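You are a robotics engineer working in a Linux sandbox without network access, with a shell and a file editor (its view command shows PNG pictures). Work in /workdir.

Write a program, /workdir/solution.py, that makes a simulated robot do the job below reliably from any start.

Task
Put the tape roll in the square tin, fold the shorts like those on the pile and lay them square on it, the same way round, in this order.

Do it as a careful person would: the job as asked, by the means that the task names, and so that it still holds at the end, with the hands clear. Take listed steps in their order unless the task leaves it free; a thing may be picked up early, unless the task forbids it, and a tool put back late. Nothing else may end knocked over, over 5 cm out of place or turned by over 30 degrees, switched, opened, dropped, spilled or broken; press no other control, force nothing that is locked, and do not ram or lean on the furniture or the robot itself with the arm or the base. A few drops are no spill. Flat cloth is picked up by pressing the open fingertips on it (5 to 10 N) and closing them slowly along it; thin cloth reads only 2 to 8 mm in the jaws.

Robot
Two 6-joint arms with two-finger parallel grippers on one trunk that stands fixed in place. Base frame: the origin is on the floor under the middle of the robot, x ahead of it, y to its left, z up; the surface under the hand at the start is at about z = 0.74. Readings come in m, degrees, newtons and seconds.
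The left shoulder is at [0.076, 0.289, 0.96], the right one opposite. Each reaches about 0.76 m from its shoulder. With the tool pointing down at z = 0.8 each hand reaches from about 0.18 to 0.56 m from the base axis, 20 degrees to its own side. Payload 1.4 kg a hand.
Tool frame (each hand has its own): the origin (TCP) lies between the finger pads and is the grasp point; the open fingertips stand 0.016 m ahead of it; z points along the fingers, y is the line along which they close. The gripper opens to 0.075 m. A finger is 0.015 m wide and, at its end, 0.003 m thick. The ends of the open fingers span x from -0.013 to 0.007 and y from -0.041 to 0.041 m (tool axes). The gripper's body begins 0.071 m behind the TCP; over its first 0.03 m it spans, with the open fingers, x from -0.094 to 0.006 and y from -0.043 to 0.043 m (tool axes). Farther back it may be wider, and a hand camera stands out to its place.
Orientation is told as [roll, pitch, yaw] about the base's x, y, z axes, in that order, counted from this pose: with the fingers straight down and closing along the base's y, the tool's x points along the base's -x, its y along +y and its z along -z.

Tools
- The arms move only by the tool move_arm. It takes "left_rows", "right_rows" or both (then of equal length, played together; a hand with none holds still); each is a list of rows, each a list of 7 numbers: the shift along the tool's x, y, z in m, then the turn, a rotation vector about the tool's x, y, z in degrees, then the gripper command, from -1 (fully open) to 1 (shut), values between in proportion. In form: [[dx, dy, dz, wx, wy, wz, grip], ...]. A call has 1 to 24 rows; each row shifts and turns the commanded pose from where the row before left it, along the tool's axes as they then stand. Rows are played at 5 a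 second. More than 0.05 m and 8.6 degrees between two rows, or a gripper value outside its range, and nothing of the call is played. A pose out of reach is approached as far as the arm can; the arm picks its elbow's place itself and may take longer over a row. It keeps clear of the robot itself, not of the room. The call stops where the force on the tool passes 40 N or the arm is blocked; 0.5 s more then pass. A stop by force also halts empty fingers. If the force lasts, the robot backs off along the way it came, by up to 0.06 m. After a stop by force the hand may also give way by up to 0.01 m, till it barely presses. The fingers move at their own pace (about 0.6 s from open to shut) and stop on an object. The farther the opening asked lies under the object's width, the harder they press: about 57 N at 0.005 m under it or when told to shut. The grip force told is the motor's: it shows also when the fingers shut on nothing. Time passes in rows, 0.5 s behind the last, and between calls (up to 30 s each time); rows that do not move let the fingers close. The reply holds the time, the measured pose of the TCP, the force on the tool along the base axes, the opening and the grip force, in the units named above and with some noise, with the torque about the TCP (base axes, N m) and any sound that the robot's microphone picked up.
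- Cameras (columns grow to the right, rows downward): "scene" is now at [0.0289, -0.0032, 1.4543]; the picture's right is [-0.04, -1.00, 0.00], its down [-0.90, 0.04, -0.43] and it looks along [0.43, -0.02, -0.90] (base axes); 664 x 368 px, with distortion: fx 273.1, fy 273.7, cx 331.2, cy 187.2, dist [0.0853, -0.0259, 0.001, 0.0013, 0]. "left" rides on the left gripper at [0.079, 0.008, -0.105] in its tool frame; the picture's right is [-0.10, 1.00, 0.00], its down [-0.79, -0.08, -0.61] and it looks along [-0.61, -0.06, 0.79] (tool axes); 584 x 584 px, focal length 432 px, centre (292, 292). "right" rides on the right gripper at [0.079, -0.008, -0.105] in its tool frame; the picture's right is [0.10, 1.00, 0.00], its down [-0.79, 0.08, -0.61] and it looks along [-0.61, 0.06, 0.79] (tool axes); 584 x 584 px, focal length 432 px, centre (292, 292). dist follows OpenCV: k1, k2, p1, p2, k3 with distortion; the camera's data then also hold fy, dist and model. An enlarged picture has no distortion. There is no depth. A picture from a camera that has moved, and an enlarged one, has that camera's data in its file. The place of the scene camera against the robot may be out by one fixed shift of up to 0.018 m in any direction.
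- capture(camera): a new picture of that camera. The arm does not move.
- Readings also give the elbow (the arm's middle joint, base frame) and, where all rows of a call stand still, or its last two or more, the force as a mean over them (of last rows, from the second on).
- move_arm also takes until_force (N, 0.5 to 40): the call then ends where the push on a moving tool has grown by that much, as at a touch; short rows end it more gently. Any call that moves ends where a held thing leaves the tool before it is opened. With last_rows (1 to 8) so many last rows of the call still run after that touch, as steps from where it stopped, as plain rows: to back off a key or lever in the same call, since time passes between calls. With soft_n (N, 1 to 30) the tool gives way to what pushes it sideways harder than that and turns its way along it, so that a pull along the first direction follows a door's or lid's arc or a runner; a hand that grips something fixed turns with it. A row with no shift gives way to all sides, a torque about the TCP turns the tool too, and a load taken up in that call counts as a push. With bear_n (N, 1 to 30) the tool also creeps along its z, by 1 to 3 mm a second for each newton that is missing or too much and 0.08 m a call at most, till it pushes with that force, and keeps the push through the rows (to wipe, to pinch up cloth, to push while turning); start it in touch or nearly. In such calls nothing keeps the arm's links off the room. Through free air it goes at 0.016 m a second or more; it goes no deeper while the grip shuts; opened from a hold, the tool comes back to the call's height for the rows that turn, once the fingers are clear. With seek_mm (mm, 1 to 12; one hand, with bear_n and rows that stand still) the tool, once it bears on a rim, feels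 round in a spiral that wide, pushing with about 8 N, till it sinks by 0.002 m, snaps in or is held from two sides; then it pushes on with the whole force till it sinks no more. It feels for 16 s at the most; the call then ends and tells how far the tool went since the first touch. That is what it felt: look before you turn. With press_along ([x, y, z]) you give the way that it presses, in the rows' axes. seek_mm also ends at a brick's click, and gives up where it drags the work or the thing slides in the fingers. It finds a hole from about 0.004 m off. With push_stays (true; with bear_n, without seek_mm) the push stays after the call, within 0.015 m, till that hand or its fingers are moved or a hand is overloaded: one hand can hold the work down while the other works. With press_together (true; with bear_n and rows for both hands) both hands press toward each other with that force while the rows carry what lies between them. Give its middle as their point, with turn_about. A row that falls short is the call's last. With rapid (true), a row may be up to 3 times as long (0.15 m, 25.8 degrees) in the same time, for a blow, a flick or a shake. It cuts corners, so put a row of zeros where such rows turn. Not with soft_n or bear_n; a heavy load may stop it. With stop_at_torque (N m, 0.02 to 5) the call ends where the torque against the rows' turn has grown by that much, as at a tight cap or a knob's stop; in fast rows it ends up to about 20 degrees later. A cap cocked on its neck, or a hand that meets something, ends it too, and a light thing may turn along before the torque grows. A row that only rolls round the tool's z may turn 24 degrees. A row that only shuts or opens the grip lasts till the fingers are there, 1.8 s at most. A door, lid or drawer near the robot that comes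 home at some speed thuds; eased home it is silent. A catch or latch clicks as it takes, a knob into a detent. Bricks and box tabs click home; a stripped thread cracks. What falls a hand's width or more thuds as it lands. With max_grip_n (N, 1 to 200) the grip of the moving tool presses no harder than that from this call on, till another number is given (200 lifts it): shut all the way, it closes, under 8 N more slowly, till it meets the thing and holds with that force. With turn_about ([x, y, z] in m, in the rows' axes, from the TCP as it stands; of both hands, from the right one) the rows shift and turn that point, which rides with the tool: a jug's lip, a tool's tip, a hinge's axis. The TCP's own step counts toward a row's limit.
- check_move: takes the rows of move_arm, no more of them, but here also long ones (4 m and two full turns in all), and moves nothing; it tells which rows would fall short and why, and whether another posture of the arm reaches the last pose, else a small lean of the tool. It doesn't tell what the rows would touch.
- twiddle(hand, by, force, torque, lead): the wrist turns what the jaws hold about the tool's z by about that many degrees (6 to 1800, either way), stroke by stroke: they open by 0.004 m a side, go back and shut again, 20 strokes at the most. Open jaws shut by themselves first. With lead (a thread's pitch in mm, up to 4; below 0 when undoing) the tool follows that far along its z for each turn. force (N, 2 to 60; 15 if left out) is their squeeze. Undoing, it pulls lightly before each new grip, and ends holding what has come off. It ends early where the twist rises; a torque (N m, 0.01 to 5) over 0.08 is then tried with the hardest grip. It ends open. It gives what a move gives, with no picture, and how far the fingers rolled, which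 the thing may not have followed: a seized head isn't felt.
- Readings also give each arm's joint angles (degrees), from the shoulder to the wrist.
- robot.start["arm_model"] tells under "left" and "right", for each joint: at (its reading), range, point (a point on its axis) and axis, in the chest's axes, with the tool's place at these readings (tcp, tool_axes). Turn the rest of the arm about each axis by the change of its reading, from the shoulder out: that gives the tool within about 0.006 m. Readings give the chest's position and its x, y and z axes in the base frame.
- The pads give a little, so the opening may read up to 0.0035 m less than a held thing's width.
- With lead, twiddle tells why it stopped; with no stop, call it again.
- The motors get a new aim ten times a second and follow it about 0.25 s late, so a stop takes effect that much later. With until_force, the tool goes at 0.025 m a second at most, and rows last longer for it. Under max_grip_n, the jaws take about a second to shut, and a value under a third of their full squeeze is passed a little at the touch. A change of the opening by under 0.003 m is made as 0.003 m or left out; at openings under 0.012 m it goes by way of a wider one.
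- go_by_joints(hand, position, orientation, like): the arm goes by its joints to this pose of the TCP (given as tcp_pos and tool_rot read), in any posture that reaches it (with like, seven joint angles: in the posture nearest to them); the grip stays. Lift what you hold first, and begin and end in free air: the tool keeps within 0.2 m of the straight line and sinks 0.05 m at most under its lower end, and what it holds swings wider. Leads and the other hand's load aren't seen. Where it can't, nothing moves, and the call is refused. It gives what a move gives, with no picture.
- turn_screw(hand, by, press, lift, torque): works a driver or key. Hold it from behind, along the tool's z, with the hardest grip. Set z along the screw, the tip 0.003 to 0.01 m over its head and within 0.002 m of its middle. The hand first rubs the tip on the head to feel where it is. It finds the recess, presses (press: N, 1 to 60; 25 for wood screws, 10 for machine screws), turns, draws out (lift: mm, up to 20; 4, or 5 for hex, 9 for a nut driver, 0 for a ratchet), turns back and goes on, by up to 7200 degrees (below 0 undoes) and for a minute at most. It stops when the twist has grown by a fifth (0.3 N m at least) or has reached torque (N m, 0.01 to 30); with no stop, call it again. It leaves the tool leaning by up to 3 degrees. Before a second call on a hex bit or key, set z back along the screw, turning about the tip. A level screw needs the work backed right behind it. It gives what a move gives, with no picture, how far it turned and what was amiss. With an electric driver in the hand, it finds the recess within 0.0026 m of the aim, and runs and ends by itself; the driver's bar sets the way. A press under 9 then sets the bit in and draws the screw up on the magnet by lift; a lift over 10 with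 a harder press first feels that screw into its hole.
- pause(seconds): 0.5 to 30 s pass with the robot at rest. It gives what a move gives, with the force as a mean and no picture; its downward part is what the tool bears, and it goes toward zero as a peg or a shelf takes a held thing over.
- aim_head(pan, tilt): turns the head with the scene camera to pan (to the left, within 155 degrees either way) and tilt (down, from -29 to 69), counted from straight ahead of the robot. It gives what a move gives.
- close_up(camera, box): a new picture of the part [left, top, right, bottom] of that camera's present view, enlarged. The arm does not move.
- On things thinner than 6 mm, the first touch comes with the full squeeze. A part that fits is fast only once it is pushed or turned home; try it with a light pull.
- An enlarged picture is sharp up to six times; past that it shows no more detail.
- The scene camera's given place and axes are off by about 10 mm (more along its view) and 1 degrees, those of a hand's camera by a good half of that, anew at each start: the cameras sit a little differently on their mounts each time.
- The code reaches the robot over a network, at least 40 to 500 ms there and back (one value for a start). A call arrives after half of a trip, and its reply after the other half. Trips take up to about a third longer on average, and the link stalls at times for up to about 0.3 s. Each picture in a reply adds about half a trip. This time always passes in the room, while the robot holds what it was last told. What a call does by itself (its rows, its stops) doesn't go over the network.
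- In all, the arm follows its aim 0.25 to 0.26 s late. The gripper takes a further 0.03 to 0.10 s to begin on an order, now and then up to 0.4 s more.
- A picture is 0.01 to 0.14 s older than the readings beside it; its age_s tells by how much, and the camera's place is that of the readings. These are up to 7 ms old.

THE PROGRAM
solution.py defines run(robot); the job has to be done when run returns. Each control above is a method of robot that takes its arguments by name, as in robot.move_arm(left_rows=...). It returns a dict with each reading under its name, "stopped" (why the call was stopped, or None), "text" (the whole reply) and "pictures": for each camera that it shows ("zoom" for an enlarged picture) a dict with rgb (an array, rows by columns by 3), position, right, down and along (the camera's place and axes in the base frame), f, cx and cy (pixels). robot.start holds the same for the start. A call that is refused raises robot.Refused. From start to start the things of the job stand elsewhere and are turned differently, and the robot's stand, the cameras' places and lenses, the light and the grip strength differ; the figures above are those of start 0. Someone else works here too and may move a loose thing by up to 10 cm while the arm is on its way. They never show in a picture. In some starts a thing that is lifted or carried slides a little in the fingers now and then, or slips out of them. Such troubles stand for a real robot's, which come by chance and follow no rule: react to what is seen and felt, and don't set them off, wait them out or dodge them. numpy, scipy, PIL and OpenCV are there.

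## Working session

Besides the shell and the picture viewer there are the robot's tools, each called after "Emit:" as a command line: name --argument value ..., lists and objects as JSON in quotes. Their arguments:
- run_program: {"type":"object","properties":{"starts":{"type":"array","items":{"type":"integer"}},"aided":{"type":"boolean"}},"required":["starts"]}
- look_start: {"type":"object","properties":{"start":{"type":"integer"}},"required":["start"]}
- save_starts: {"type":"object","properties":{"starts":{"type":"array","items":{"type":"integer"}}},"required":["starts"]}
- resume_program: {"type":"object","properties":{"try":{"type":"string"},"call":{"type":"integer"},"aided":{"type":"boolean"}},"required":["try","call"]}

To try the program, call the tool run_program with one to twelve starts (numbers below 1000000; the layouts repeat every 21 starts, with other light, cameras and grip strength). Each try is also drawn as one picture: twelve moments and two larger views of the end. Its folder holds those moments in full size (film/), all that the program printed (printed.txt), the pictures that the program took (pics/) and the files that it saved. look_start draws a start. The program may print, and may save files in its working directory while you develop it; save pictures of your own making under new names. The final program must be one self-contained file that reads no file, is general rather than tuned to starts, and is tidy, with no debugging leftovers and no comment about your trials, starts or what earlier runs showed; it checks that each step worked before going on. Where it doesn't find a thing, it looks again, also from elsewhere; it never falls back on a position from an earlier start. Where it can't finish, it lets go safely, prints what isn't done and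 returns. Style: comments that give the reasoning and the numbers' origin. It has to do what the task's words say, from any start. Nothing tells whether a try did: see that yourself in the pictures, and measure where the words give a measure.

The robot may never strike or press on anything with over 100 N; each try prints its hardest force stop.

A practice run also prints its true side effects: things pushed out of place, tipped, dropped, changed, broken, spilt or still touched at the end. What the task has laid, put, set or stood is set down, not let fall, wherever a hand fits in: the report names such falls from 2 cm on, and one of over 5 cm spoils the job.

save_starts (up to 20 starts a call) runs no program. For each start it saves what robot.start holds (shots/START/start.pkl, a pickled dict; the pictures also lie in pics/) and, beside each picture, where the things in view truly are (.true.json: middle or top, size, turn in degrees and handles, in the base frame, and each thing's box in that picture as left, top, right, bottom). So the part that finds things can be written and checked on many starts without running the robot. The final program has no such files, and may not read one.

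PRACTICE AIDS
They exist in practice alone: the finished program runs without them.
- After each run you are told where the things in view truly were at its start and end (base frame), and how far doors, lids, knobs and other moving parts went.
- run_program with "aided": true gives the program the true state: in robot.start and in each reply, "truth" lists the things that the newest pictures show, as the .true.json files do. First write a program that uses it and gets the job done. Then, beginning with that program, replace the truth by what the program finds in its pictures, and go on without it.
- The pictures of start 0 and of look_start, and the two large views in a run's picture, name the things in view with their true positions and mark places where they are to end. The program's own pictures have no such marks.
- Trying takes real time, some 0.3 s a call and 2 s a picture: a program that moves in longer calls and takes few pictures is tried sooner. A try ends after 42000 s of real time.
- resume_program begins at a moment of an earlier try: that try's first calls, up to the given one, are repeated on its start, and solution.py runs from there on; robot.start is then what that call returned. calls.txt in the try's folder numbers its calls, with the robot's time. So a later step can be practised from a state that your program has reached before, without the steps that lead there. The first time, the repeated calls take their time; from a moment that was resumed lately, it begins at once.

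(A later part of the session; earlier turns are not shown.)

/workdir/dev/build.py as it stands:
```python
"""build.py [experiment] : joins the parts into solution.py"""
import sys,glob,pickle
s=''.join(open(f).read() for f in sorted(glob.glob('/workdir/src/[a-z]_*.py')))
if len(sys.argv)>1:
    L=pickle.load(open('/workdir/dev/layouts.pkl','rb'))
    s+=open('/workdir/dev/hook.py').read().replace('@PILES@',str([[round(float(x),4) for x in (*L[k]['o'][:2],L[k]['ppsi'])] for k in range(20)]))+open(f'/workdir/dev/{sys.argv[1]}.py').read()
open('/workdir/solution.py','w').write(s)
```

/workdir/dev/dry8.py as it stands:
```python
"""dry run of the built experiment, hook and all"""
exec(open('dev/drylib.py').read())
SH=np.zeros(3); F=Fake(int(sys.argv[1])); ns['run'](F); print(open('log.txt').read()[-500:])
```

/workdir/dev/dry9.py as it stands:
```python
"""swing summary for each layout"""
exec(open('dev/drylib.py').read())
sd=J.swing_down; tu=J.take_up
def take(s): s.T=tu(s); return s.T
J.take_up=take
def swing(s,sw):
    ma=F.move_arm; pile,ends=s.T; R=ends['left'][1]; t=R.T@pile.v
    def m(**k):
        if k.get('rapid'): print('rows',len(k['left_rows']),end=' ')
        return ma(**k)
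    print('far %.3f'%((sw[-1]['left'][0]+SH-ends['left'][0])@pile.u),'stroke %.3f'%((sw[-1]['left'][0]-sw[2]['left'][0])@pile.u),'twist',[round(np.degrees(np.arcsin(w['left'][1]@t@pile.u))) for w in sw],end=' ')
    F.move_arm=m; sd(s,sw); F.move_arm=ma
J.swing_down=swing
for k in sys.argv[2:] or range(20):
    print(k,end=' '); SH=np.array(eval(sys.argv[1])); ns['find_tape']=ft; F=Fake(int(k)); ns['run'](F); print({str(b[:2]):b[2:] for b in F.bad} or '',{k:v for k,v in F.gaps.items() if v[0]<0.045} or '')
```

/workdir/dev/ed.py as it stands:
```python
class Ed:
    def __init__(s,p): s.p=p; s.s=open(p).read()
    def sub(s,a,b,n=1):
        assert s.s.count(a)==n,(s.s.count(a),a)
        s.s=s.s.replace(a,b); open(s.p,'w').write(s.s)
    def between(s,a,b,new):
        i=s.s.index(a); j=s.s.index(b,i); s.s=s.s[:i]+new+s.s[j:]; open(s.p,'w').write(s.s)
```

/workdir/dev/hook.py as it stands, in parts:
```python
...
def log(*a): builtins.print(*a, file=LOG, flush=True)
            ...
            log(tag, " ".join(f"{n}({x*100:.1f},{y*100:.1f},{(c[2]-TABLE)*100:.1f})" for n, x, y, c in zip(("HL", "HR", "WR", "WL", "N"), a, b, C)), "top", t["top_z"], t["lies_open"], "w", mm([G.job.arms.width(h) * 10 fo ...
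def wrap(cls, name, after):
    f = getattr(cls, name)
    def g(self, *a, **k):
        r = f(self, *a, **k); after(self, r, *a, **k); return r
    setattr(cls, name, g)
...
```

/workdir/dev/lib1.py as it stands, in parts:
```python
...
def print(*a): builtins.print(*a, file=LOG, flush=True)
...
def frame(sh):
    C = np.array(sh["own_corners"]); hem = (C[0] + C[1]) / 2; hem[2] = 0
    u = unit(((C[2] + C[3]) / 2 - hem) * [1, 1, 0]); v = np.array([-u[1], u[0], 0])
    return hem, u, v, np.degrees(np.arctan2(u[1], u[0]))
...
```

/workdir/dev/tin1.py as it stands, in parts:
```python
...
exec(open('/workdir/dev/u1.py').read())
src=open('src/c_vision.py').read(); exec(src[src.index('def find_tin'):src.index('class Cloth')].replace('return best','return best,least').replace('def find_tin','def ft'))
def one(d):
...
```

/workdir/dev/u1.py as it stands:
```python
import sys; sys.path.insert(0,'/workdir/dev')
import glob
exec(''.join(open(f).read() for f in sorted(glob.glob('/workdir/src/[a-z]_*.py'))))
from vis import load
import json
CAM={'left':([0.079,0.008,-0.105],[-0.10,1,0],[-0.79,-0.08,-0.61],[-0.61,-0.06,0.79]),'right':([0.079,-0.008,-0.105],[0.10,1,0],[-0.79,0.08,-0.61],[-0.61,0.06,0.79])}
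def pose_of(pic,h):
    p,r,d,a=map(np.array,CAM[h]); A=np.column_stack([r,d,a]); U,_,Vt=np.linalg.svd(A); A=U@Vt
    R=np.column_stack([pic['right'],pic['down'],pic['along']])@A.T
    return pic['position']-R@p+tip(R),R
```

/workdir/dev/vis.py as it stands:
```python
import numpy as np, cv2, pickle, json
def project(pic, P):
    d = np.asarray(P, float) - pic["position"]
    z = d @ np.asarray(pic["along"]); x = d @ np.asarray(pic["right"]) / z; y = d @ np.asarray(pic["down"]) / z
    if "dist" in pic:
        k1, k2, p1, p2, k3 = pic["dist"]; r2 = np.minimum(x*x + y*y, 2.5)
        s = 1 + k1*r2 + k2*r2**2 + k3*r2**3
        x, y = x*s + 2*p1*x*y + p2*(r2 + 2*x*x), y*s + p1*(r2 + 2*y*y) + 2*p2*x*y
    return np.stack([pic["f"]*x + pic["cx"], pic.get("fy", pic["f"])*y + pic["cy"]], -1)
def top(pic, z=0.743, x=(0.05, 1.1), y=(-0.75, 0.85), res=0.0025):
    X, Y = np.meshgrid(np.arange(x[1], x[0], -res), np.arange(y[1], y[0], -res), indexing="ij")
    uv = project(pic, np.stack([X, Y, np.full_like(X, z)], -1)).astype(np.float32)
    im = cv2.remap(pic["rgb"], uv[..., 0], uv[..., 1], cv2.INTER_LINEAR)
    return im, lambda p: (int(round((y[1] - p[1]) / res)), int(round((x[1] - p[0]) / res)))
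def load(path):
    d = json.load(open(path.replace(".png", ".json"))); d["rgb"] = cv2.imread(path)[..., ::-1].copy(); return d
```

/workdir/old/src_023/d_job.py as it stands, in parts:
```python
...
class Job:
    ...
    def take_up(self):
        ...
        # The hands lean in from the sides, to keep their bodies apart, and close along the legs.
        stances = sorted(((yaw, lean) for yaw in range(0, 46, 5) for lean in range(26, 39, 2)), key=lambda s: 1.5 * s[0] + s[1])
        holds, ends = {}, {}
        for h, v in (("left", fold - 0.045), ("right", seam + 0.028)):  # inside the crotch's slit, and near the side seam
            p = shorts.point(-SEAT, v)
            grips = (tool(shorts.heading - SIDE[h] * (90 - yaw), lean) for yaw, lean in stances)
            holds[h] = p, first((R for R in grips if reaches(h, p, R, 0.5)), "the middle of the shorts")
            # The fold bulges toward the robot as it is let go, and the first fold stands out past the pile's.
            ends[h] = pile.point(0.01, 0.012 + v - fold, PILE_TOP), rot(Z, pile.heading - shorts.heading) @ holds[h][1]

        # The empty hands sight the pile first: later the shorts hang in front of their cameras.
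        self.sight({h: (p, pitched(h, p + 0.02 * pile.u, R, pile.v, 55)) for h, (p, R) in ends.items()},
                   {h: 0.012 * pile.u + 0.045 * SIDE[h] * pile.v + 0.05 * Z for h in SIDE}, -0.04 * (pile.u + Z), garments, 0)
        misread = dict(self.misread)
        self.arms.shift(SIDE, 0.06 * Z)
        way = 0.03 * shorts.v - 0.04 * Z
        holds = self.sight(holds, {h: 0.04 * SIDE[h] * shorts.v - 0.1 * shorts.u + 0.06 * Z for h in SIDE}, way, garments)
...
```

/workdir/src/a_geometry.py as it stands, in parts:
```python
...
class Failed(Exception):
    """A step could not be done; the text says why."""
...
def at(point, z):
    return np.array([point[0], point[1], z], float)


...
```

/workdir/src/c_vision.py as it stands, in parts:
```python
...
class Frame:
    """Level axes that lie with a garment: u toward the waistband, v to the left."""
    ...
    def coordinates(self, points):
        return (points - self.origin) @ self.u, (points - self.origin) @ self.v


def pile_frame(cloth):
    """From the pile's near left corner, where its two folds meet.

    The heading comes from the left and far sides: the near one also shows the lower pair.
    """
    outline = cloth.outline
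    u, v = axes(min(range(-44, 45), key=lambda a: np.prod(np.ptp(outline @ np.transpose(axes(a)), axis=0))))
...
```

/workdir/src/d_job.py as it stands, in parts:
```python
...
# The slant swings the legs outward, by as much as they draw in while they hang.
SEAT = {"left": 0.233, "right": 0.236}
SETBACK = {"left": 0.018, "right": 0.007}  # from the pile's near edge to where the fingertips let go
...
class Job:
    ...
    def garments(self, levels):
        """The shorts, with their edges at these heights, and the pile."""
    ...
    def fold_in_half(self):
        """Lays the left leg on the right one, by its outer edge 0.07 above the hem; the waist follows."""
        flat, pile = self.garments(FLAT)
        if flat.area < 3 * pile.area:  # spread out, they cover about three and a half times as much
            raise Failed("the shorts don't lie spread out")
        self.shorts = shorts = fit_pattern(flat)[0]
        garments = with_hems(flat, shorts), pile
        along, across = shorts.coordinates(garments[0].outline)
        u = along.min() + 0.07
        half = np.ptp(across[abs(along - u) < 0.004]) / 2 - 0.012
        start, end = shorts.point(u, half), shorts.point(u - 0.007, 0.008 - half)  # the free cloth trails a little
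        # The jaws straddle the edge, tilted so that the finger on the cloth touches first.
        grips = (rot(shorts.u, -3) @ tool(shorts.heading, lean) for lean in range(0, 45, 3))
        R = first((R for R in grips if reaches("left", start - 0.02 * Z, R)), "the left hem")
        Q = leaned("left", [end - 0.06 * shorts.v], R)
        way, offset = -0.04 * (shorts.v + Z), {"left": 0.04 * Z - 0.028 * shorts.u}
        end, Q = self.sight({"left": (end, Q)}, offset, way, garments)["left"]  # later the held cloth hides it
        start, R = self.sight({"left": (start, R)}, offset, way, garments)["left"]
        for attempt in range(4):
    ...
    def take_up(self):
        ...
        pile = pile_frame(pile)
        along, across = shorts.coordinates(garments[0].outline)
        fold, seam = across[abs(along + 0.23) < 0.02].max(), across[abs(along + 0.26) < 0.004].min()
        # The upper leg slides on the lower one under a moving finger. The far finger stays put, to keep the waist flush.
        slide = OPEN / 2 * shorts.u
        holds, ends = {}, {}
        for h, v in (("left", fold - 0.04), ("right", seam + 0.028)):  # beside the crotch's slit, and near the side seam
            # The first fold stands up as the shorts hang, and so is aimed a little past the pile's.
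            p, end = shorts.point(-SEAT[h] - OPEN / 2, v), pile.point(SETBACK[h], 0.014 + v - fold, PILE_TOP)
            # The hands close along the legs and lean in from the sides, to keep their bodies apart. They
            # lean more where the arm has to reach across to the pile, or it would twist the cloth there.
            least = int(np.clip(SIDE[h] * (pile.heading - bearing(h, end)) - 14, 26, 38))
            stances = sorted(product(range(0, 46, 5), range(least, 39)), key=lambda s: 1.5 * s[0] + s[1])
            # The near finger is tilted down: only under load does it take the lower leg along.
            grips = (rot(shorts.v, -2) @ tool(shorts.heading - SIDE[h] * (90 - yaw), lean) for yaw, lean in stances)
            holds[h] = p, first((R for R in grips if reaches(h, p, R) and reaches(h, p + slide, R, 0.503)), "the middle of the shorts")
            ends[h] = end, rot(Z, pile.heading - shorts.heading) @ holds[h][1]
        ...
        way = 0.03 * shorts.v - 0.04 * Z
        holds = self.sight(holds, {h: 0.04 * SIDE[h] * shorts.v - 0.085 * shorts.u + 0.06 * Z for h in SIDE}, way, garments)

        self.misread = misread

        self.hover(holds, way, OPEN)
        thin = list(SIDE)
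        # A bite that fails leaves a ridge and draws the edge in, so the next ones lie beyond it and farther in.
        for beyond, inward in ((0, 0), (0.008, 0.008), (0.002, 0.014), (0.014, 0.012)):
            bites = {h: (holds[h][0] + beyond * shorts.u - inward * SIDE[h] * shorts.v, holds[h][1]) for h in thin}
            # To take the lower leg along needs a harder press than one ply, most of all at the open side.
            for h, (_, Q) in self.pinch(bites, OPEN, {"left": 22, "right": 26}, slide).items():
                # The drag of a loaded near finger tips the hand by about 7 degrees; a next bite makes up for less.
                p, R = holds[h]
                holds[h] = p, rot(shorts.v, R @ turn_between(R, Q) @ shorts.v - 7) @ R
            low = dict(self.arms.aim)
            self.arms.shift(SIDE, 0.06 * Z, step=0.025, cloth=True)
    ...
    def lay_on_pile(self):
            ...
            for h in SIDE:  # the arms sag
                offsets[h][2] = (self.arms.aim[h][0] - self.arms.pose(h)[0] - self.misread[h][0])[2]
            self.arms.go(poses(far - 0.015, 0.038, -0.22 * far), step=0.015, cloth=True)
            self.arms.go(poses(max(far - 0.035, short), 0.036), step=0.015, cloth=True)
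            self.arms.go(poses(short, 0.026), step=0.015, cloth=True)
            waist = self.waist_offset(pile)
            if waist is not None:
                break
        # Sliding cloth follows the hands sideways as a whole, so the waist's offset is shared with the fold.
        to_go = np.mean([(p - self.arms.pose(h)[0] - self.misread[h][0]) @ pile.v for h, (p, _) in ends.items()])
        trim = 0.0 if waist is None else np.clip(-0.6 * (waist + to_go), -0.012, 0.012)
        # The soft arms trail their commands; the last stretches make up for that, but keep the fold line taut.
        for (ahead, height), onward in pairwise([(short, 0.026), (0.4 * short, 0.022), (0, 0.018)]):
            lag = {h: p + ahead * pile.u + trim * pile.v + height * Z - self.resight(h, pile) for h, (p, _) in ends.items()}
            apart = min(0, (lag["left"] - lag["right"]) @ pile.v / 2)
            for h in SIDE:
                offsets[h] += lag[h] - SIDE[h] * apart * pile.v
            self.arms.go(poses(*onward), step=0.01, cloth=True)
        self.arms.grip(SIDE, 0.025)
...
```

View /workdir/m0.png

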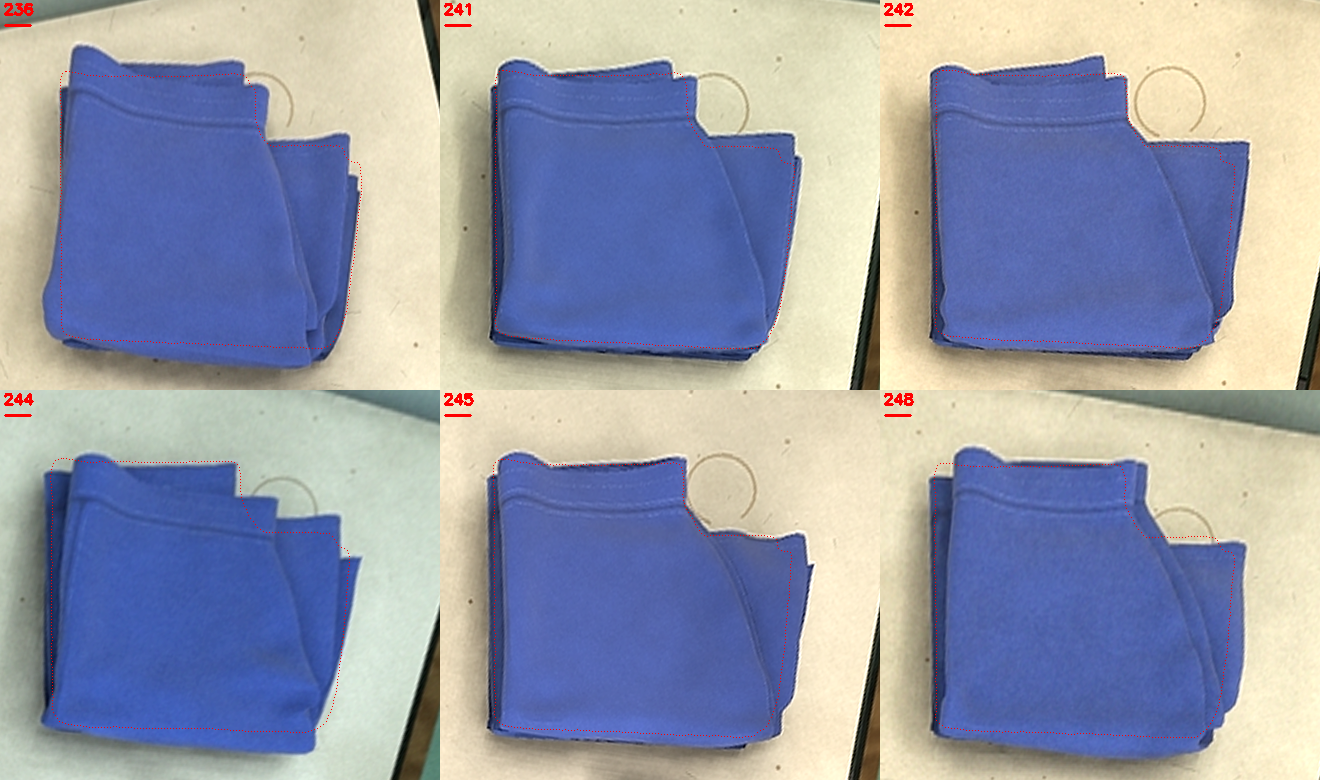

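```bash
cd /workdir && cat dev/n3.py | head -40; cat dev/n1.py | head -30
```

```text
exec(open('/workdir/dev/u1.py').read())
import pickle
F=pickle.load(open('dev/lifts.pkl','rb')); miss={0,*range(11,19),*range(29,40),60,61,62}
def fringe(pic, point):
    column, row = project(pic, point).astype(int)
    cloth = cv2.morphologyEx(cv2.medianBlur(blue(pic["rgb"]), 7), cv2.MORPH_CLOSE, square(11))[:row - 10]
    patches = cv2.connectedComponents(1 - cloth)[1]
    bare = np.argwhere(np.isin(patches, patches[0]) & (patches > 0))
    return norm(bare - [row, column]).min(initial=row)
v=[]
for i,f in enumerate(F):
    pic=load(f); p,R=pose_of(pic,'right')
    try: m=np.array(eval(eval(re.search(r"mount .*?(\{.*\})",open(f.split('/pics')[0]+'/log.txt').read()).group(1))['r']))/1000
    except Exception: m=np.zeros(3)
    pic=moved(pic,R@m); v.append((round(fringe(pic,p)),round(notch(pic,p)),i))
print('held',sorted(x for x in v if x[2] not in miss)); print('miss',sorted(x for x in v if x[2] in miss))
exec(open('/workdir/dev/u1.py').read())
for d in sorted(glob.glob('runs/02[4-7]_*')):
    print(d,[(f[-9:-4],notch(load(f),pose_of(load(f),f.split('_')[-1][:-4])[0])) for f in sorted(glob.glob(d+'/pics/*_[lr]*.png'))])
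```

```bash
cd /workdir && sed -i 's/round(notch(pic,p)),i/0,i/; s/sorted(x for x in v/sorted(x[0] for x in v/g' dev/n3.py && python dev/n3.py
```

```text
held [11, 11, 11, 11, 11, 11, 13, 17, 20, 24, 26, 26, 28, 28, 30, 31, 33, 34, 34, 35, 36, 41, 43, 44, 44, 45, 46, 46, 47, 47, 47, 48, 48, 50, 50, 52, 53, 55, 55, 55, 57, 58, 58, 63, 64, 68, 72, 83]
miss [74, 76, 89, 90, 96, 122, 128, 130, 131, 147, 153, 156, 159, 162, 163, 167, 168, 168, 171, 171, 175, 179, 187]
```

```bash
cd /workdir && python - <<'E'
import json,glob
f=sorted(glob.glob('shots/0/**/*scene*.true.json',recursive=True))[0]
d=json.load(open(f))
for t in (d['things'] if isinstance(d,dict) else d):
    if 'shorts' in t['name']: print(t)
if isinstance(d,dict): print({k:v for k,v in d.items() if k!='things'})
E
ls runs/034_start204 runs/034_start204/pics | head -70 | tr '\n' ' '
```

```text
{'name': 'blue work shorts', 'centre': [0.534, 0.186, 0.743], 'corners': [[0.784, 0.368, 0.751], [0.312, 0.514, 0.747], [0.281, -0.119, 0.746], [0.765, -0.025, 0.747]], 'top_z': 0.758, 'own_corners': [[0.312, 0.514, 0.747], [0.281, -0.119, 0.746], [0.765, -0.025, 0.747], [0.784, 0.368, 0.751]], 'lies_open': 1.0, 'neck': [0.776, 0.174, 0.742], 'box': [133, 84, 364, 220]}
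{'name': 'folded work shorts', 'centre': [0.675, -0.322, 0.764], 'size': [0.317, 0.278, 0.016], 'yaw': -88.0, 'tilt': 0, 'foot_top_z': [0.756, 0.772], 'box': [360, 71, 465, 137]}
{'name': 'folded work shorts', 'centre': [0.669, -0.332, 0.748], 'size': [0.317, 0.278, 0.016], 'yaw': -90.0, 'tilt': 0, 'foot_top_z': [0.737, 0.758], 'box': [398, 131, 461, 137]}
{'time_s': 0.0}
runs/034_start204: calls.txt film film.png log.txt pics printed.txt solution.py  runs/034_start204/pics: 000_left.json 000_left.png 000_right.json 000_right.png 000_scene.json 000_scene.png 005_scene.json 005_scene.png 009_left.json 009_left.png 010_right.json 010_right.png 012_scene.json 012_scene.png 016_right.json 016_right.png 018_right.json 018_right.png 027_right.json 027_right.png 035_scene.json 035_scene.png 036_scene.json 036_scene.png 040_left.json 040_left.png 044_left.json 044_left.png 057_scene.json 057_scene.png 058_zoom.json 058_zoom.png 059_scene.json 059_scene.png 063_left.json 063_left.png 064_right.json 064_right.png 067_left.json 067_left.png 069_right.json 069_right.png 074_left.json 074_left.png 075_right.json 075_right.png 079_left.json 079_left.png 087_right.json 087_right.png 088_zoom.json 088_zoom.png 098_scene.json 098_scene.png 099_zoom.json 099_zoom.png 100_left.json 100_left.png 101_right.json 101_right.png 
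```

View /workdir/runs/034_start204/film.png

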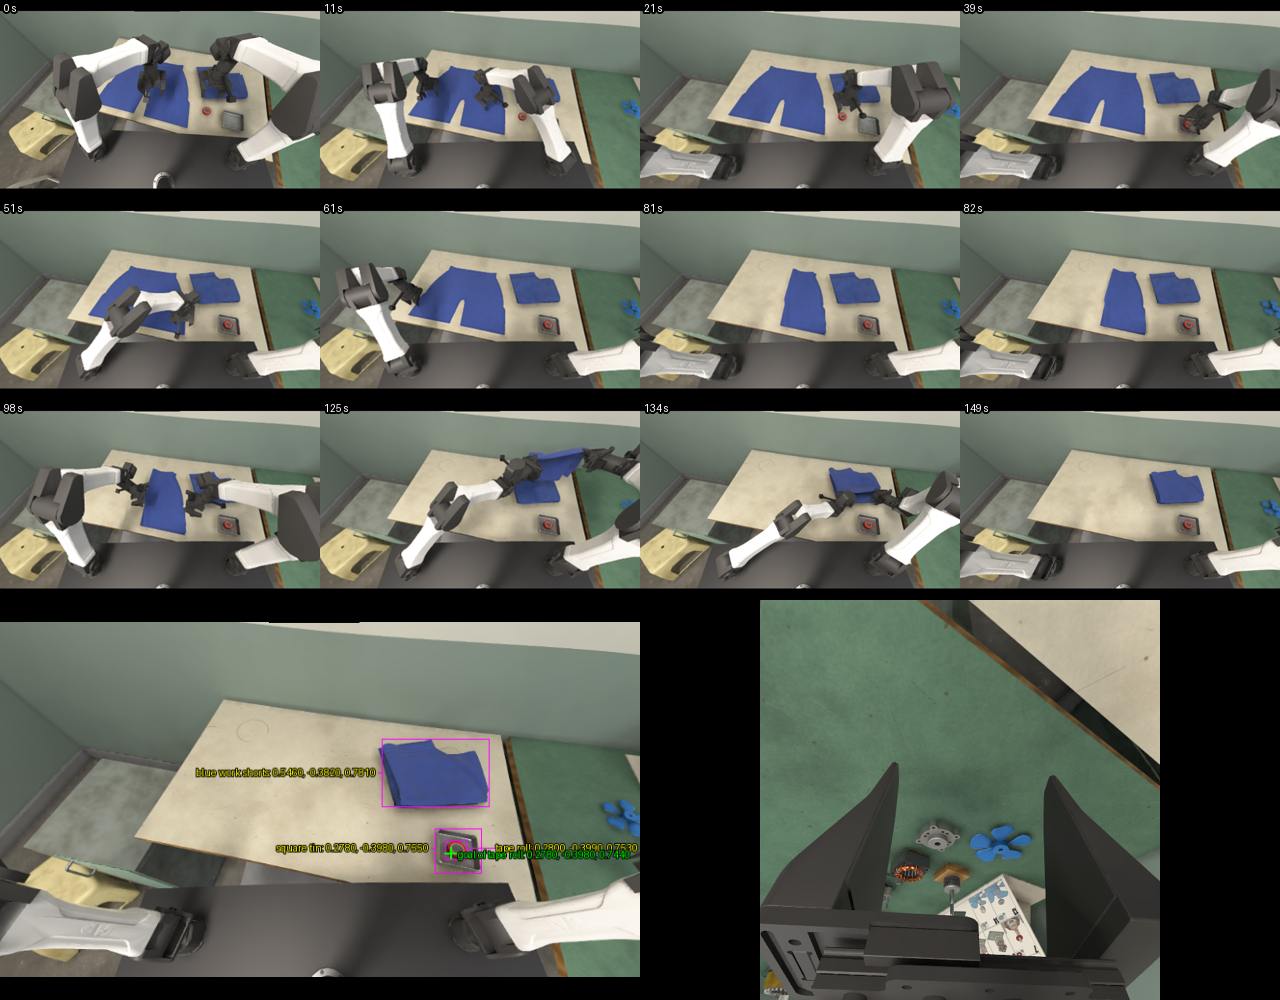

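```bash
cd /workdir && cat > dev/rect.py <<'E'
exec(open('/workdir/dev/u1.py').read())
import pickle
L=pickle.load(open('dev/layouts.pkl','rb'))
for k in range(20):
    best=None
    for f in sorted(glob.glob(f'shots/{k}/**/*.true.json',recursive=True)):
        d=json.load(open(f))
        for t in d['things']:
            if t['name']=='folded work shorts' and t['centre'][2]>0.76: best=t
    if not best: print(k,None); continue
    F=Frame(None,at(L[k]['o'],0),L[k]['ppsi'])
    print(k,np.round(F.coordinates(np.array(best['centre'])),3),round(best['yaw']+90-L[k]['ppsi'],1),best['size'])
E
python dev/rect.py; grep -n "layouts.pkl" dev/*.py | grep -i dump
```

```text
0 [ 0.13  -0.148] -0.7 [0.317, 0.278, 0.016]
1 [ 0.13 -0.15] -0.4 [0.317, 0.278, 0.016]
2 [ 0.131 -0.151] -0.4 [0.317, 0.278, 0.016]
3 [ 0.131 -0.15 ] -0.0 [0.317, 0.278, 0.016]
4 [ 0.133 -0.155] -0.6 [0.317, 0.278, 0.016]
5 [ 0.129 -0.153] 0.3 [0.317, 0.278, 0.016]
6 [ 0.131 -0.149] 0.4 [0.317, 0.278, 0.016]
7 None
8 None
9 [ 0.134 -0.151] -0.1 [0.317, 0.278, 0.016]
10 [ 0.132 -0.153] -0.7 [0.317, 0.278, 0.016]
11 None
12 None
13 [ 0.133 -0.149] 0.5 [0.317, 0.278, 0.016]
14 None
15 [ 0.131 -0.146] 0.5 [0.317, 0.278, 0.016]
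16 [ 0.132 -0.152] 0.2 [0.317, 0.278, 0.016]
17 [ 0.131 -0.15 ] -0.1 [0.317, 0.278, 0.016]
18 [ 0.129 -0.149] -0.8 [0.317, 0.278, 0.016]
19 None
```

```bash
cd /workdir && python - <<'E'
exec(open('dev/ed.py').read())
e=Ed('src/d_job.py')
e.sub('((0, 0), (0.008, 0.008), (0.002, 0.014), (0.014, 0.012))','((0, 0), (0.003, 0.008), (-0.002, 0.014), (0.009, 0.012))')
e.sub('SEAT = {"left": 0.233, "right": 0.236}','SEAT = {"left": 0.229, "right": 0.232}')
e.sub('0.014 + v - fold','0.012 + v - fold')
e.sub('''        # Sliding cloth follows the hands sideways as a whole, so the waist's offset is shared with the fold.
''','''        # Sliding cloth follows the hands sideways as a whole, so the waist's offset is shared with the fold.
        # A waist that lies to the right is still over the pile, and needs less of that.
''')
e.sub('-0.012, 0.012)','-0.014, 0.006)')
e.sub('''        along, across = shorts.coordinates(garments[0].outline)
        u = along.min() + 0.07
        half = np.ptp(across[abs(along - u) < 0.004]) / 2 - 0.012
''','''        u = shorts.coordinates(garments[0].outline)[0].min() + 0.07
        half = np.ptp(shorts.crossings(garments[0], u)) / 2 - 0.012
''')
e.sub('''        along, across = shorts.coordinates(garments[0].outline)
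        fold, seam = across[abs(along + 0.23) < 0.02].max(), across[abs(along + 0.26) < 0.004].min()
''','''        fold, seam = shorts.crossings(garments[0], -0.23, 0.02).max(), shorts.crossings(garments[0], -0.26).min()
''')
e=Ed('src/c_vision.py')
e.sub('''        return (points - self.origin) @ self.u, (points - self.origin) @ self.v
''','''        return (points - self.origin) @ self.u, (points - self.origin) @ self.v

    def crossings(self, cloth, u, within=0.004):
        """The v of the points of a cloth's outline that lie at this u."""
        along, across = self.coordinates(cloth.outline)
        if abs(along - u).min() >= within:
            raise Failed("the shorts don't lie where they did")
        return across[abs(along - u) < within]
''')
e=Ed('dev/hook.py')
e.sub('''def wrap(cls''','''            if tag == "end": log("corners", np.round(100 * np.transpose(frame.coordinates(np.array(t["corners"] + [t["centre"]]))), 1).tolist())
def wrap(cls''')
E
python dev/build.py && timeout 560 python dev/dry9.py 0,0,0 2>&1 | cut -c1-150
```

```text
0 far 0.075 stroke 0.220 twist [10, 0, 0, 0, 19, 9, 15] rows 6  
1 far 0.120 stroke 0.220 twist [0, 0, 0, 0, 4, 0, 0] rows 6  
2 far 0.130 stroke 0.220 twist [0, 0, 0, 0, 0, 0, 0] rows 6  
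3 far 0.120 stroke 0.220 twist [0, 0, 0, 0, 2, 0, 0] rows 6  
4 far 0.120 stroke 0.220 twist [1, 0, 0, 0, 3, 0, 1] rows 6  
5 far 0.120 stroke 0.220 twist [0, 0, 0, 0, 0, 0, 0] rows 6  
6 far 0.095 stroke 0.220 twist [20, 8, 8, 9, 24, 18, 21] rows 6  
7 far 0.120 stroke 0.220 twist [5, 0, 0, 0, 10, 3, 6] rows 6  
8 far 0.120 stroke 0.220 twist [0, 0, 0, 0, 3, 0, 0] rows 6  
9 far 0.155 stroke 0.178 twist [3, 0, 0, 0, 4, 0, 0] rows 6  
10 far 0.120 stroke 0.220 twist [0, 0, 0, 0, 0, 0, 0] rows 6  
11 far 0.120 stroke 0.220 twist [0, 0, 0, 0, 0, 0, 0] rows 6  
12 far 0.050 stroke 0.220 twist [0, 0, 0, 0, -1, 0, 0] rows 6  
13 far 0.120 stroke 0.220 twist [2, 0, 1, 0, 3, 0, 0] rows 6  
14 far 0.120 stroke 0.220 twist [0, 0, 0, 0, 1, 0, 0] rows 6  
15 far 0.132 stroke 0.220 twist [16, 4, 2, 5, 23, 15, 20] rows 6  
16 far 0.135 stroke 0.220 twist [0, 0, 0, 0, 0, 0, 0] rows 6  
17 far 0.120 stroke 0.220 twist [0, 0, 0, 0, 0, 0, 0] rows 6  
18 far 0.120 stroke 0.220 twist [2, 0, 0, 0, 5, 0, 0] rows 6  
19 far 0.095 stroke 0.220 twist [3, 0, 0, 0, 8, 2, 5] rows 6  
```

```bash
cd /workdir && python dev/build.py e6 && timeout 500 python dev/dry8.py 12 | tail -3; grep -n "corners" dev/dry8.py dev/drylib.py | head
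```

```text
at l (32,1,22)
at r (21,-292,22)
```

Emit:
run_program --starts '[252,253,257,258,259,260,264,265,267,268,270,271]' --aided true

```text
start 252: the program ran to its end; ended at 152 s after 94 calls; force stops 0; side effects: none; picture: runs/037_start252/film.png
truly, at the start (base frame, m): tape roll middle [0.384, -0.188, 0.749], turned -75.0 degrees; tin top [0.383, -0.368, 0.744], turned -93.0 degrees; blue work shorts middle [0.534, 0.186, 0.743], its own corners (two of the hem, then the upper outer ends) [[0.312, 0.514, 0.747], [0.281, -0.119, 0.746], [0.765, -0.025, 0.747], [0.784, 0.368, 0.751]], the middle of its top edge [0.776, 0.174, 0.742], 100% lying open; square tin middle [0.383, -0.368, 0.755], turned -93.0 degrees; folded work shorts middle [0.675, -0.322, 0.764], turned -88.0 degrees; folded work shorts middle [0.669, -0.332, 0.748], turned -90.0 degrees
truly, at the end (base frame, m): tape roll middle [0.389, -0.372, 0.753], turned -145.0 degrees; tin top [0.383, -0.368, 0.744], turned -93.0 degrees; blue work shorts middle [0.656, -0.308, 0.781], its own corners (two of the hem, then the upper outer ends) [[0.701, -0.496, 0.758], [0.74, -0.484, 0.769], [0.819, -0.35, 0.774], [0.796, -0.347, 0.79]], the middle of its top edge [0.795, -0.162, 0.791], 33% lying open; square tin middle [0.383, -0.368, 0.755], turned -93.0 degrees

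start 253: the program ran to its end; ended at 141 s after 98 calls; force stops 0; side effects: none; picture: runs/037_start253/film.png
truly, at the start (base frame, m): tape roll middle [0.308, -0.116, 0.749], turned 5.0 degrees; tin top [0.36, -0.309, 0.744], turned -92.0 degrees; blue work shorts middle [0.507, 0.245, 0.743], its own corners (two of the hem, then the upper outer ends) [[0.283, 0.572, 0.747], [0.255, -0.061, 0.746], [0.74, 0.036, 0.747], [0.756, 0.429, 0.751]], the middle of its top edge [0.749, 0.234, 0.742], 100% lying open; square tin middle [0.36, -0.309, 0.755], turned -92.0 degrees; folded work shorts middle [0.621, -0.23, 0.764], turned -90.0 degrees; folded work shorts middle [0.614, -0.242, 0.748], turned -93.0 degrees
truly, at the end (base frame, m): tape roll middle [0.36, -0.312, 0.753], turned -5.0 degrees; tin top [0.36, -0.309, 0.744], turned -92.0 degrees; blue work shorts middle [0.607, -0.204, 0.781], its own corners (two of the hem, then the upper outer ends) [[0.675, -0.375, 0.774], [0.695, -0.354, 0.776], [0.76, -0.265, 0.775], [0.74, -0.268, 0.79]], the middle of its top edge [0.752, -0.079, 0.793], 31% lying open; square tin middle [0.36, -0.309, 0.755], turned -92.0 degrees

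start 257: the program ran to its end; ended at 133 s after 92 calls; force stops 0; side effects: none; picture: runs/037_start257/film.png
truly, at the start (base frame, m): tape roll middle [0.34, -0.171, 0.749], turned -3.0 degrees; tin top [0.303, -0.283, 0.744], turned -93.0 degrees; blue work shorts middle [0.451, 0.271, 0.743], its own corners (two of the hem, then the upper outer ends) [[0.228, 0.599, 0.747], [0.199, -0.035, 0.746], [0.683, 0.062, 0.747], [0.701, 0.454, 0.751]], the middle of its top edge [0.693, 0.26, 0.742], 100% lying open; square tin middle [0.303, -0.283, 0.755], turned -93.0 degrees; folded work shorts middle [0.58, -0.226, 0.764], turned -104.0 degrees; folded work shorts middle [0.576, -0.228, 0.748], turned -107.0 degrees
truly, at the end (base frame, m): tape roll middle [0.304, -0.29, 0.753], turned -44.0 degrees; tin top [0.303, -0.283, 0.744], turned -93.0 degrees; blue work shorts middle [0.574, -0.2, 0.782], its own corners (two of the hem, then the upper outer ends) [[0.6, -0.37, 0.773], [0.619, -0.388, 0.78], [0.719, -0.292, 0.776], [0.682, -0.293, 0.79]], the middle of its top edge [0.746, -0.115, 0.796], 32% lying open; front end shield middle [0.378, -0.837, 0.754], turned -93.0 degrees; square tin middle [0.303, -0.283, 0.755], turned -93.0 degrees

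start 258: the program ran to its end; ended at 147 s after 98 calls; force stops 0; side effects: none; picture: runs/037_start258/film.png
truly, at the start (base frame, m): tape roll middle [0.341, -0.273, 0.749], turned 86.0 degrees; tin top [0.435, -0.395, 0.744], turned -88.0 degrees; blue work shorts middle [0.534, 0.17, 0.743], its own corners (two of the hem, then the upper outer ends) [[0.283, 0.477, 0.747], [0.31, -0.157, 0.746], [0.784, -0.018, 0.747], [0.767, 0.375, 0.751]], the middle of its top edge [0.776, 0.18, 0.742], 100% lying open; square tin middle [0.435, -0.395, 0.755], turned -88.0 degrees; folded work shorts middle [0.683, -0.323, 0.764], turned -74.0 degrees; folded work shorts middle [0.68, -0.328, 0.748], turned -77.0 degrees
truly, at the end (base frame, m): tape roll middle [0.437, -0.389, 0.753], turned 85.0 degrees; tin top [0.435, -0.395, 0.744], turned -88.0 degrees; blue work shorts middle [0.663, -0.308, 0.781], its own corners (two of the hem, then the upper outer ends) [[0.72, -0.43, 0.773], [0.794, -0.447, 0.762], [0.838, -0.317, 0.774], [0.812, -0.293, 0.795]], the middle of its top edge [0.756, -0.137, 0.775], 32% lying open; square tin middle [0.435, -0.395, 0.755], turned -88.0 degrees

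start 259: the program ran to its end; ended at 153 s after 109 calls; force stops 0; side effects: none; picture: runs/037_start259/film.png
truly, at the start (base frame, m): tape roll middle [0.437, -0.116, 0.749], turned -74.0 degrees; tin top [0.491, -0.24, 0.744], turned -80.0 degrees; blue work shorts middle [0.512, 0.333, 0.743], its own corners (two of the hem, then the upper outer ends) [[0.22, 0.602, 0.747], [0.334, -0.022, 0.746], [0.785, 0.181, 0.747], [0.713, 0.568, 0.751]], the middle of its top edge [0.749, 0.376, 0.742], 100% lying open; square tin middle [0.491, -0.24, 0.755], turned -80.0 degrees
truly, at the end (base frame, m): tape roll middle [0.492, -0.249, 0.753], turned -98.0 degrees; tin top [0.491, -0.24, 0.744], turned -80.0 degrees; blue work shorts middle [0.704, -0.12, 0.781], its own corners (two of the hem, then the upper outer ends) [[0.792, -0.29, 0.766], [0.81, -0.284, 0.779], [0.872, -0.14, 0.775], [0.851, -0.137, 0.793]], the middle of its top edge [0.816, 0.047, 0.789], 32% lying open

start 260: the program ran to its end; ended at 132 s after 87 calls; force stops 0; side effects: none; picture: runs/037_start260/film.png
truly, at the start (base frame, m): tape roll middle [0.397, -0.056, 0.749], turned 12.0 degrees; blue work shorts middle [0.477, 0.333, 0.743], its own corners (two of the hem, then the upper outer ends) [[0.171, 0.584, 0.747], [0.322, -0.032, 0.746], [0.759, 0.198, 0.747], [0.665, 0.579, 0.751]], the middle of its top edge [0.712, 0.39, 0.742], 100% lying open; square tin middle [0.491, -0.241, 0.755], turned -76.0 degrees
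truly, at the end (base frame, m): tape roll middle [0.492, -0.243, 0.753], turned -24.0 degrees; tin top [0.491, -0.241, 0.744], turned -76.0 degrees; blue work shorts middle [0.73, -0.062, 0.782], its own corners (two of the hem, then the upper outer ends) [[0.824, -0.222, 0.774], [0.843, -0.207, 0.787], [0.897, -0.09, 0.775], [0.88, -0.088, 0.792]], the middle of its top edge [0.853, 0.098, 0.789], 31% lying open

start 264: the program ran to its end; ended at 128 s after 87 calls; force stops 0; side effects: none; picture: runs/037_start264/film.png
truly, at the start (base frame, m): tape roll middle [0.346, -0.155, 0.749], turned 104.0 degrees; tin top [0.469, -0.322, 0.744], turned -85.0 degrees; blue work shorts middle [0.543, 0.247, 0.743], its own corners (two of the hem, then the upper outer ends) [[0.278, 0.542, 0.747], [0.334, -0.09, 0.746], [0.801, 0.07, 0.747], [0.766, 0.462, 0.751]], the middle of its top edge [0.784, 0.268, 0.742], 100% lying open; square tin middle [0.469, -0.322, 0.755], turned -85.0 degrees
truly, at the end (base frame, m): tape roll middle [0.472, -0.322, 0.753], turned 37.0 degrees; tin top [0.469, -0.322, 0.744], turned -85.0 degrees; blue work shorts middle [0.725, -0.21, 0.784], its own corners (two of the hem, then the upper outer ends) [[0.733, -0.364, 0.774], [0.764, -0.395, 0.756], [0.854, -0.311, 0.775], [0.843, -0.299, 0.792]], the middle of its top edge [0.904, -0.123, 0.787], 31% lying open

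start 265: the program ran to its end; ended at 172 s after 95 calls; force stops 0; side effects: none; picture: runs/037_start265/film.png
truly, at the start (base frame, m): tape roll middle [0.353, -0.149, 0.749], turned -175.0 degrees; tin top [0.352, -0.365, 0.744], turned -85.0 degrees; blue work shorts middle [0.431, 0.203, 0.743], its own corners (two of the hem, then the upper outer ends) [[0.169, 0.501, 0.747], [0.219, -0.132, 0.746], [0.688, 0.024, 0.747], [0.656, 0.416, 0.751]], the middle of its top edge [0.672, 0.222, 0.742], 100% lying open; square tin middle [0.352, -0.365, 0.755], turned -85.0 degrees; folded work shorts middle [0.61, -0.281, 0.764], turned -69.0 degrees; folded work shorts middle [0.605, -0.285, 0.748], turned -72.0 degrees
truly, at the end (base frame, m): tape roll middle [0.351, -0.373, 0.753], turned 148.0 degrees; tin top [0.355, -0.366, 0.744], turned -86.0 degrees; blue work shorts middle [0.585, -0.265, 0.783], its own corners (two of the hem, then the upper outer ends) [[0.677, -0.339, 0.773], [0.732, -0.366, 0.78], [0.747, -0.258, 0.775], [0.734, -0.28, 0.787]], the middle of its top edge [0.671, -0.099, 0.795], 30% lying open; square tin middle [0.355, -0.366, 0.755], turned -86.0 degrees

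start 267: the program ran to its end; ended at 125 s after 86 calls; force stops 0; side effects: none; picture: runs/037_start267/film.png
truly, at the start (base frame, m): tape roll middle [0.337, -0.26, 0.749], turned 36.0 degrees; tin top [0.278, -0.398, 0.744], turned -103.0 degrees; blue work shorts middle [0.525, 0.119, 0.743], its own corners (two of the hem, then the upper outer ends) [[0.366, 0.482, 0.747], [0.221, -0.136, 0.746], [0.715, -0.129, 0.747], [0.804, 0.253, 0.751]], the middle of its top edge [0.761, 0.064, 0.742], 100% lying open; square tin middle [0.278, -0.398, 0.755], turned -103.0 degrees; folded work shorts middle [0.564, -0.389, 0.764], turned -85.0 degrees; folded work shorts middle [0.557, -0.39, 0.748], turned -88.0 degrees
truly, at the end (base frame, m): tape roll middle [0.278, -0.399, 0.753], turned -31.0 degrees; tin top [0.278, -0.398, 0.744], turned -103.0 degrees; blue work shorts middle [0.549, -0.378, 0.781], its own corners (two of the hem, then the upper outer ends) [[0.625, -0.545, 0.773], [0.659, -0.53, 0.771], [0.702, -0.43, 0.775], [0.69, -0.42, 0.789]], the middle of its top edge [0.683, -0.236, 0.788], 32% lying open; square tin middle [0.278, -0.398, 0.755], turned -103.0 degrees

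start 268: the program ran to its end; ended at 166 s after 90 calls; force stops 0; side effects: none; picture: runs/037_start268/film.png
truly, at the start (base frame, m): tape roll middle [0.304, -0.264, 0.749], turned 5.0 degrees; tin top [0.284, -0.401, 0.744], turned -94.0 degrees; blue work shorts middle [0.449, 0.148, 0.743], its own corners (two of the hem, then the upper outer ends) [[0.236, 0.483, 0.747], [0.188, -0.15, 0.746], [0.675, -0.068, 0.747], [0.704, 0.324, 0.751]], the middle of its top edge [0.69, 0.13, 0.742], 100% lying open; square tin middle [0.284, -0.401, 0.755], turned -94.0 degrees; folded work shorts middle [0.541, -0.319, 0.764], turned -93.0 degrees; folded work shorts middle [0.532, -0.333, 0.748], turned -96.0 degrees
truly, at the end (base frame, m): tape roll middle [0.282, -0.401, 0.753], turned 8.0 degrees; tin top [0.284, -0.401, 0.744], turned -94.0 degrees; blue work shorts middle [0.525, -0.304, 0.781], its own corners (two of the hem, then the upper outer ends) [[0.558, -0.497, 0.755], [0.6, -0.482, 0.768], [0.672, -0.366, 0.777], [0.663, -0.349, 0.789]], the middle of its top edge [0.67, -0.17, 0.782], 33% lying open; square tin middle [0.284, -0.401, 0.755], turned -94.0 degrees

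start 270: the program ran to its end; ended at 135 s after 97 calls; force stops 0; side effects: none; picture: runs/037_start270/film.png
truly, at the start (base frame, m): tape roll middle [0.376, -0.219, 0.749], turned -78.0 degrees; tin top [0.332, -0.359, 0.744], turned -91.0 degrees; blue work shorts middle [0.466, 0.198, 0.743], its own corners (two of the hem, then the upper outer ends) [[0.235, 0.52, 0.747], [0.222, -0.114, 0.746], [0.704, -0.005, 0.747], [0.711, 0.388, 0.751]], the middle of its top edge [0.708, 0.193, 0.742], 100% lying open; square tin middle [0.332, -0.359, 0.755], turned -91.0 degrees; folded work shorts middle [0.629, -0.282, 0.764], turned -83.0 degrees; folded work shorts middle [0.625, -0.29, 0.748], turned -85.0 degrees
truly, at the end (base frame, m): tape roll middle [0.331, -0.354, 0.753], turned -138.0 degrees; tin top [0.332, -0.359, 0.744], turned -91.0 degrees; blue work shorts middle [0.605, -0.274, 0.781], its own corners (two of the hem, then the upper outer ends) [[0.693, -0.449, 0.753], [0.703, -0.449, 0.777], [0.763, -0.287, 0.774], [0.747, -0.302, 0.787]], the middle of its top edge [0.707, -0.115, 0.795], 31% lying open; square tin middle [0.332, -0.359, 0.755], turned -91.0 degrees

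start 271: the program ran to its end; ended at 138 s after 93 calls; force stops 0; side effects: none; picture: runs/037_start271/film.png
truly, at the start (base frame, m): tape roll middle [0.459, -0.12, 0.749], turned 123.0 degrees; tin top [0.455, -0.255, 0.744], turned -85.0 degrees; blue work shorts middle [0.532, 0.313, 0.743], its own corners (two of the hem, then the upper outer ends) [[0.268, 0.609, 0.747], [0.321, -0.023, 0.746], [0.789, 0.135, 0.747], [0.756, 0.527, 0.751]], the middle of its top edge [0.773, 0.333, 0.742], 100% lying open; square tin middle [0.455, -0.255, 0.755], turned -85.0 degrees
truly, at the end (base frame, m): tape roll middle [0.46, -0.258, 0.753], turned 120.0 degrees; tin top [0.455, -0.255, 0.744], turned -85.0 degrees; blue work shorts middle [0.766, -0.09, 0.782], its own corners (two of the hem, then the upper outer ends) [[0.848, -0.247, 0.774], [0.886, -0.235, 0.766], [0.914, -0.154, 0.775], [0.892, -0.152, 0.796]], the middle of its top edge [0.904, 0.037, 0.791], 31% lying open
```

```bash
cd /workdir && for d in runs/037_start*; do echo == ${d##*start} $(grep -E "notch|waist" $d/log.txt | cut -c1-11); grep -E "^end|^corners|withdraw .* [a-z]" $d/log.txt | sed -E 's/ w \(.*//'; done; python dev/piles.py 037 -1 4 0.001
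```

```text
== 252 notch 48.0 waist 6
end HL(14.7,-32.3,1.8) HR(18.7,-31.3,2.9) WR(27.2,-18.3,3.4) WL(24.9,-17.9,5.0) N(25.7,0.6,5.1) top 0.803 0.33
corners [[26.0, 0.4], [0.5, -0.2], [-1.7, -28.0], [18.7, -31.3], [11.1, -13.3]]
== 253 notch 35.0 waist -13
end HL(18.3,-29.7,3.4) HR(20.3,-27.6,3.6) WR(26.9,-18.7,3.5) WL(24.9,-19.0,5.0) N(26.2,-0.1,5.3) top 0.802 0.31
corners [[26.4, -0.0], [0.8, 1.1], [-1.3, -25.8], [20.6, -27.9], [11.6, -12.5]]
== 257 notch 53.00 waist 0
end HL(18.4,-28.8,3.3) HR(20.7,-30.1,4.0) WR(28.0,-18.3,3.6) WL(24.5,-19.3,5.0) N(26.3,-0.5,5.6) top 0.807 0.32
corners [[0.5, 0.6], [1.0, -27.3], [20.7, -30.1], [26.6, 0.0], [11.7, -13.0]]
== 258 notch 59.41 waist 18
end HL(13.8,-26.2,3.3) HR(20.5,-29.8,2.2) WR(28.2,-18.4,3.4) WL(26.3,-15.4,5.5) N(25.1,1.1,3.5) top 0.813 0.32
corners [[24.8, 1.7], [-0.3, -1.4], [-1.4, -27.5], [20.5, -29.8], [11.6, -12.9]]
== 259 notch 35.0 waist 4
end HL(16.3,-31.2,2.6) HR(18.2,-30.9,3.9) WR(27.0,-18.0,3.5) WL(25.0,-17.3,5.3) N(25.1,1.4,4.9) top 0.8 0.32
corners [[25.1, 1.4], [-0.3, 0.7], [-0.5, -27.7], [18.2, -30.9], [10.9, -12.8]]
== 260 notch 24.20 waist -3
end HL(17.5,-30.0,3.4) HR(19.7,-29.0,4.7) WR(27.6,-18.8,3.5) WL(26.0,-18.2,5.2) N(27.5,0.5,4.9) top 0.812 0.31
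corners [[0.2, 0.4], [0.5, -26.4], [19.7, -29.0], [27.5, 0.5], [11.9, -12.3]]
== 264 notch 50.24 waist -12
end HL(16.2,-28.3,3.4) HR(20.0,-30.5,1.6) WR(26.5,-20.0,3.5) WL(25.2,-19.1,5.2) N(26.5,-0.5,4.7) top 0.809 0.31
corners [[1.0, -0.8], [-1.4, -26.1], [20.0, -30.5], [26.5, -0.5], [11.5, -13.6]]
== 265 notch 64.12 waist 0
end HL(17.5,-22.7,3.3) HR(21.7,-27.1,4.0) WR(26.9,-17.5,3.5) WL(25.0,-19.1,4.7) N(25.4,0.0,5.5) top 0.804 0.3
corners [[25.6, 0.7], [-0.7, 0.2], [-0.2, -26.9], [21.7, -27.1], [11.5, -12.5]]
== 267 notch 65.73 waist 6
end HL(17.9,-30.7,3.3) HR(21.4,-29.4,3.1) WR(26.5,-19.8,3.5) WL(25.4,-18.7,4.9) N(26.1,-0.3,4.8) top 0.8 0.32
corners [[26.1, -0.3], [0.2, 0.4], [-1.4, -27.2], [21.4, -29.4], [11.6, -13.4]]
== 268 notch 55.0 waist 7
end HL(15.9,-32.9,1.5) HR(20.0,-31.2,2.8) WR(26.6,-19.2,3.7) WL(25.6,-17.5,4.9) N(25.3,0.4,4.2) top 0.804 0.33
corners [[25.3, 0.4], [0.8, -0.8], [-0.7, -28.8], [20.0, -31.2], [11.6, -13.8]]
== 270 notch 60.0 waist 16
end HL(17.0,-32.4,1.3) HR(18.0,-32.5,3.7) WR(26.1,-17.3,3.4) WL(24.3,-18.5,4.7) N(22.9,0.5,5.5) top 0.807 0.31
corners [[23.1, 1.0], [0.5, -0.2], [-2.1, -27.8], [18.0, -32.5], [10.6, -13.8]]
== 271 notch 16.55 waist -26
end HL(19.0,-29.0,3.4) HR(22.9,-28.0,2.6) WR(26.1,-20.1,3.5) WL(23.9,-19.7,5.6) N(26.2,-0.9,5.1) top 0.806 0.31
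corners [[0.6, 0.7], [-1.2, -25.8], [22.9, -28.0], [26.2, -0.9], [11.7, -12.8]]
```

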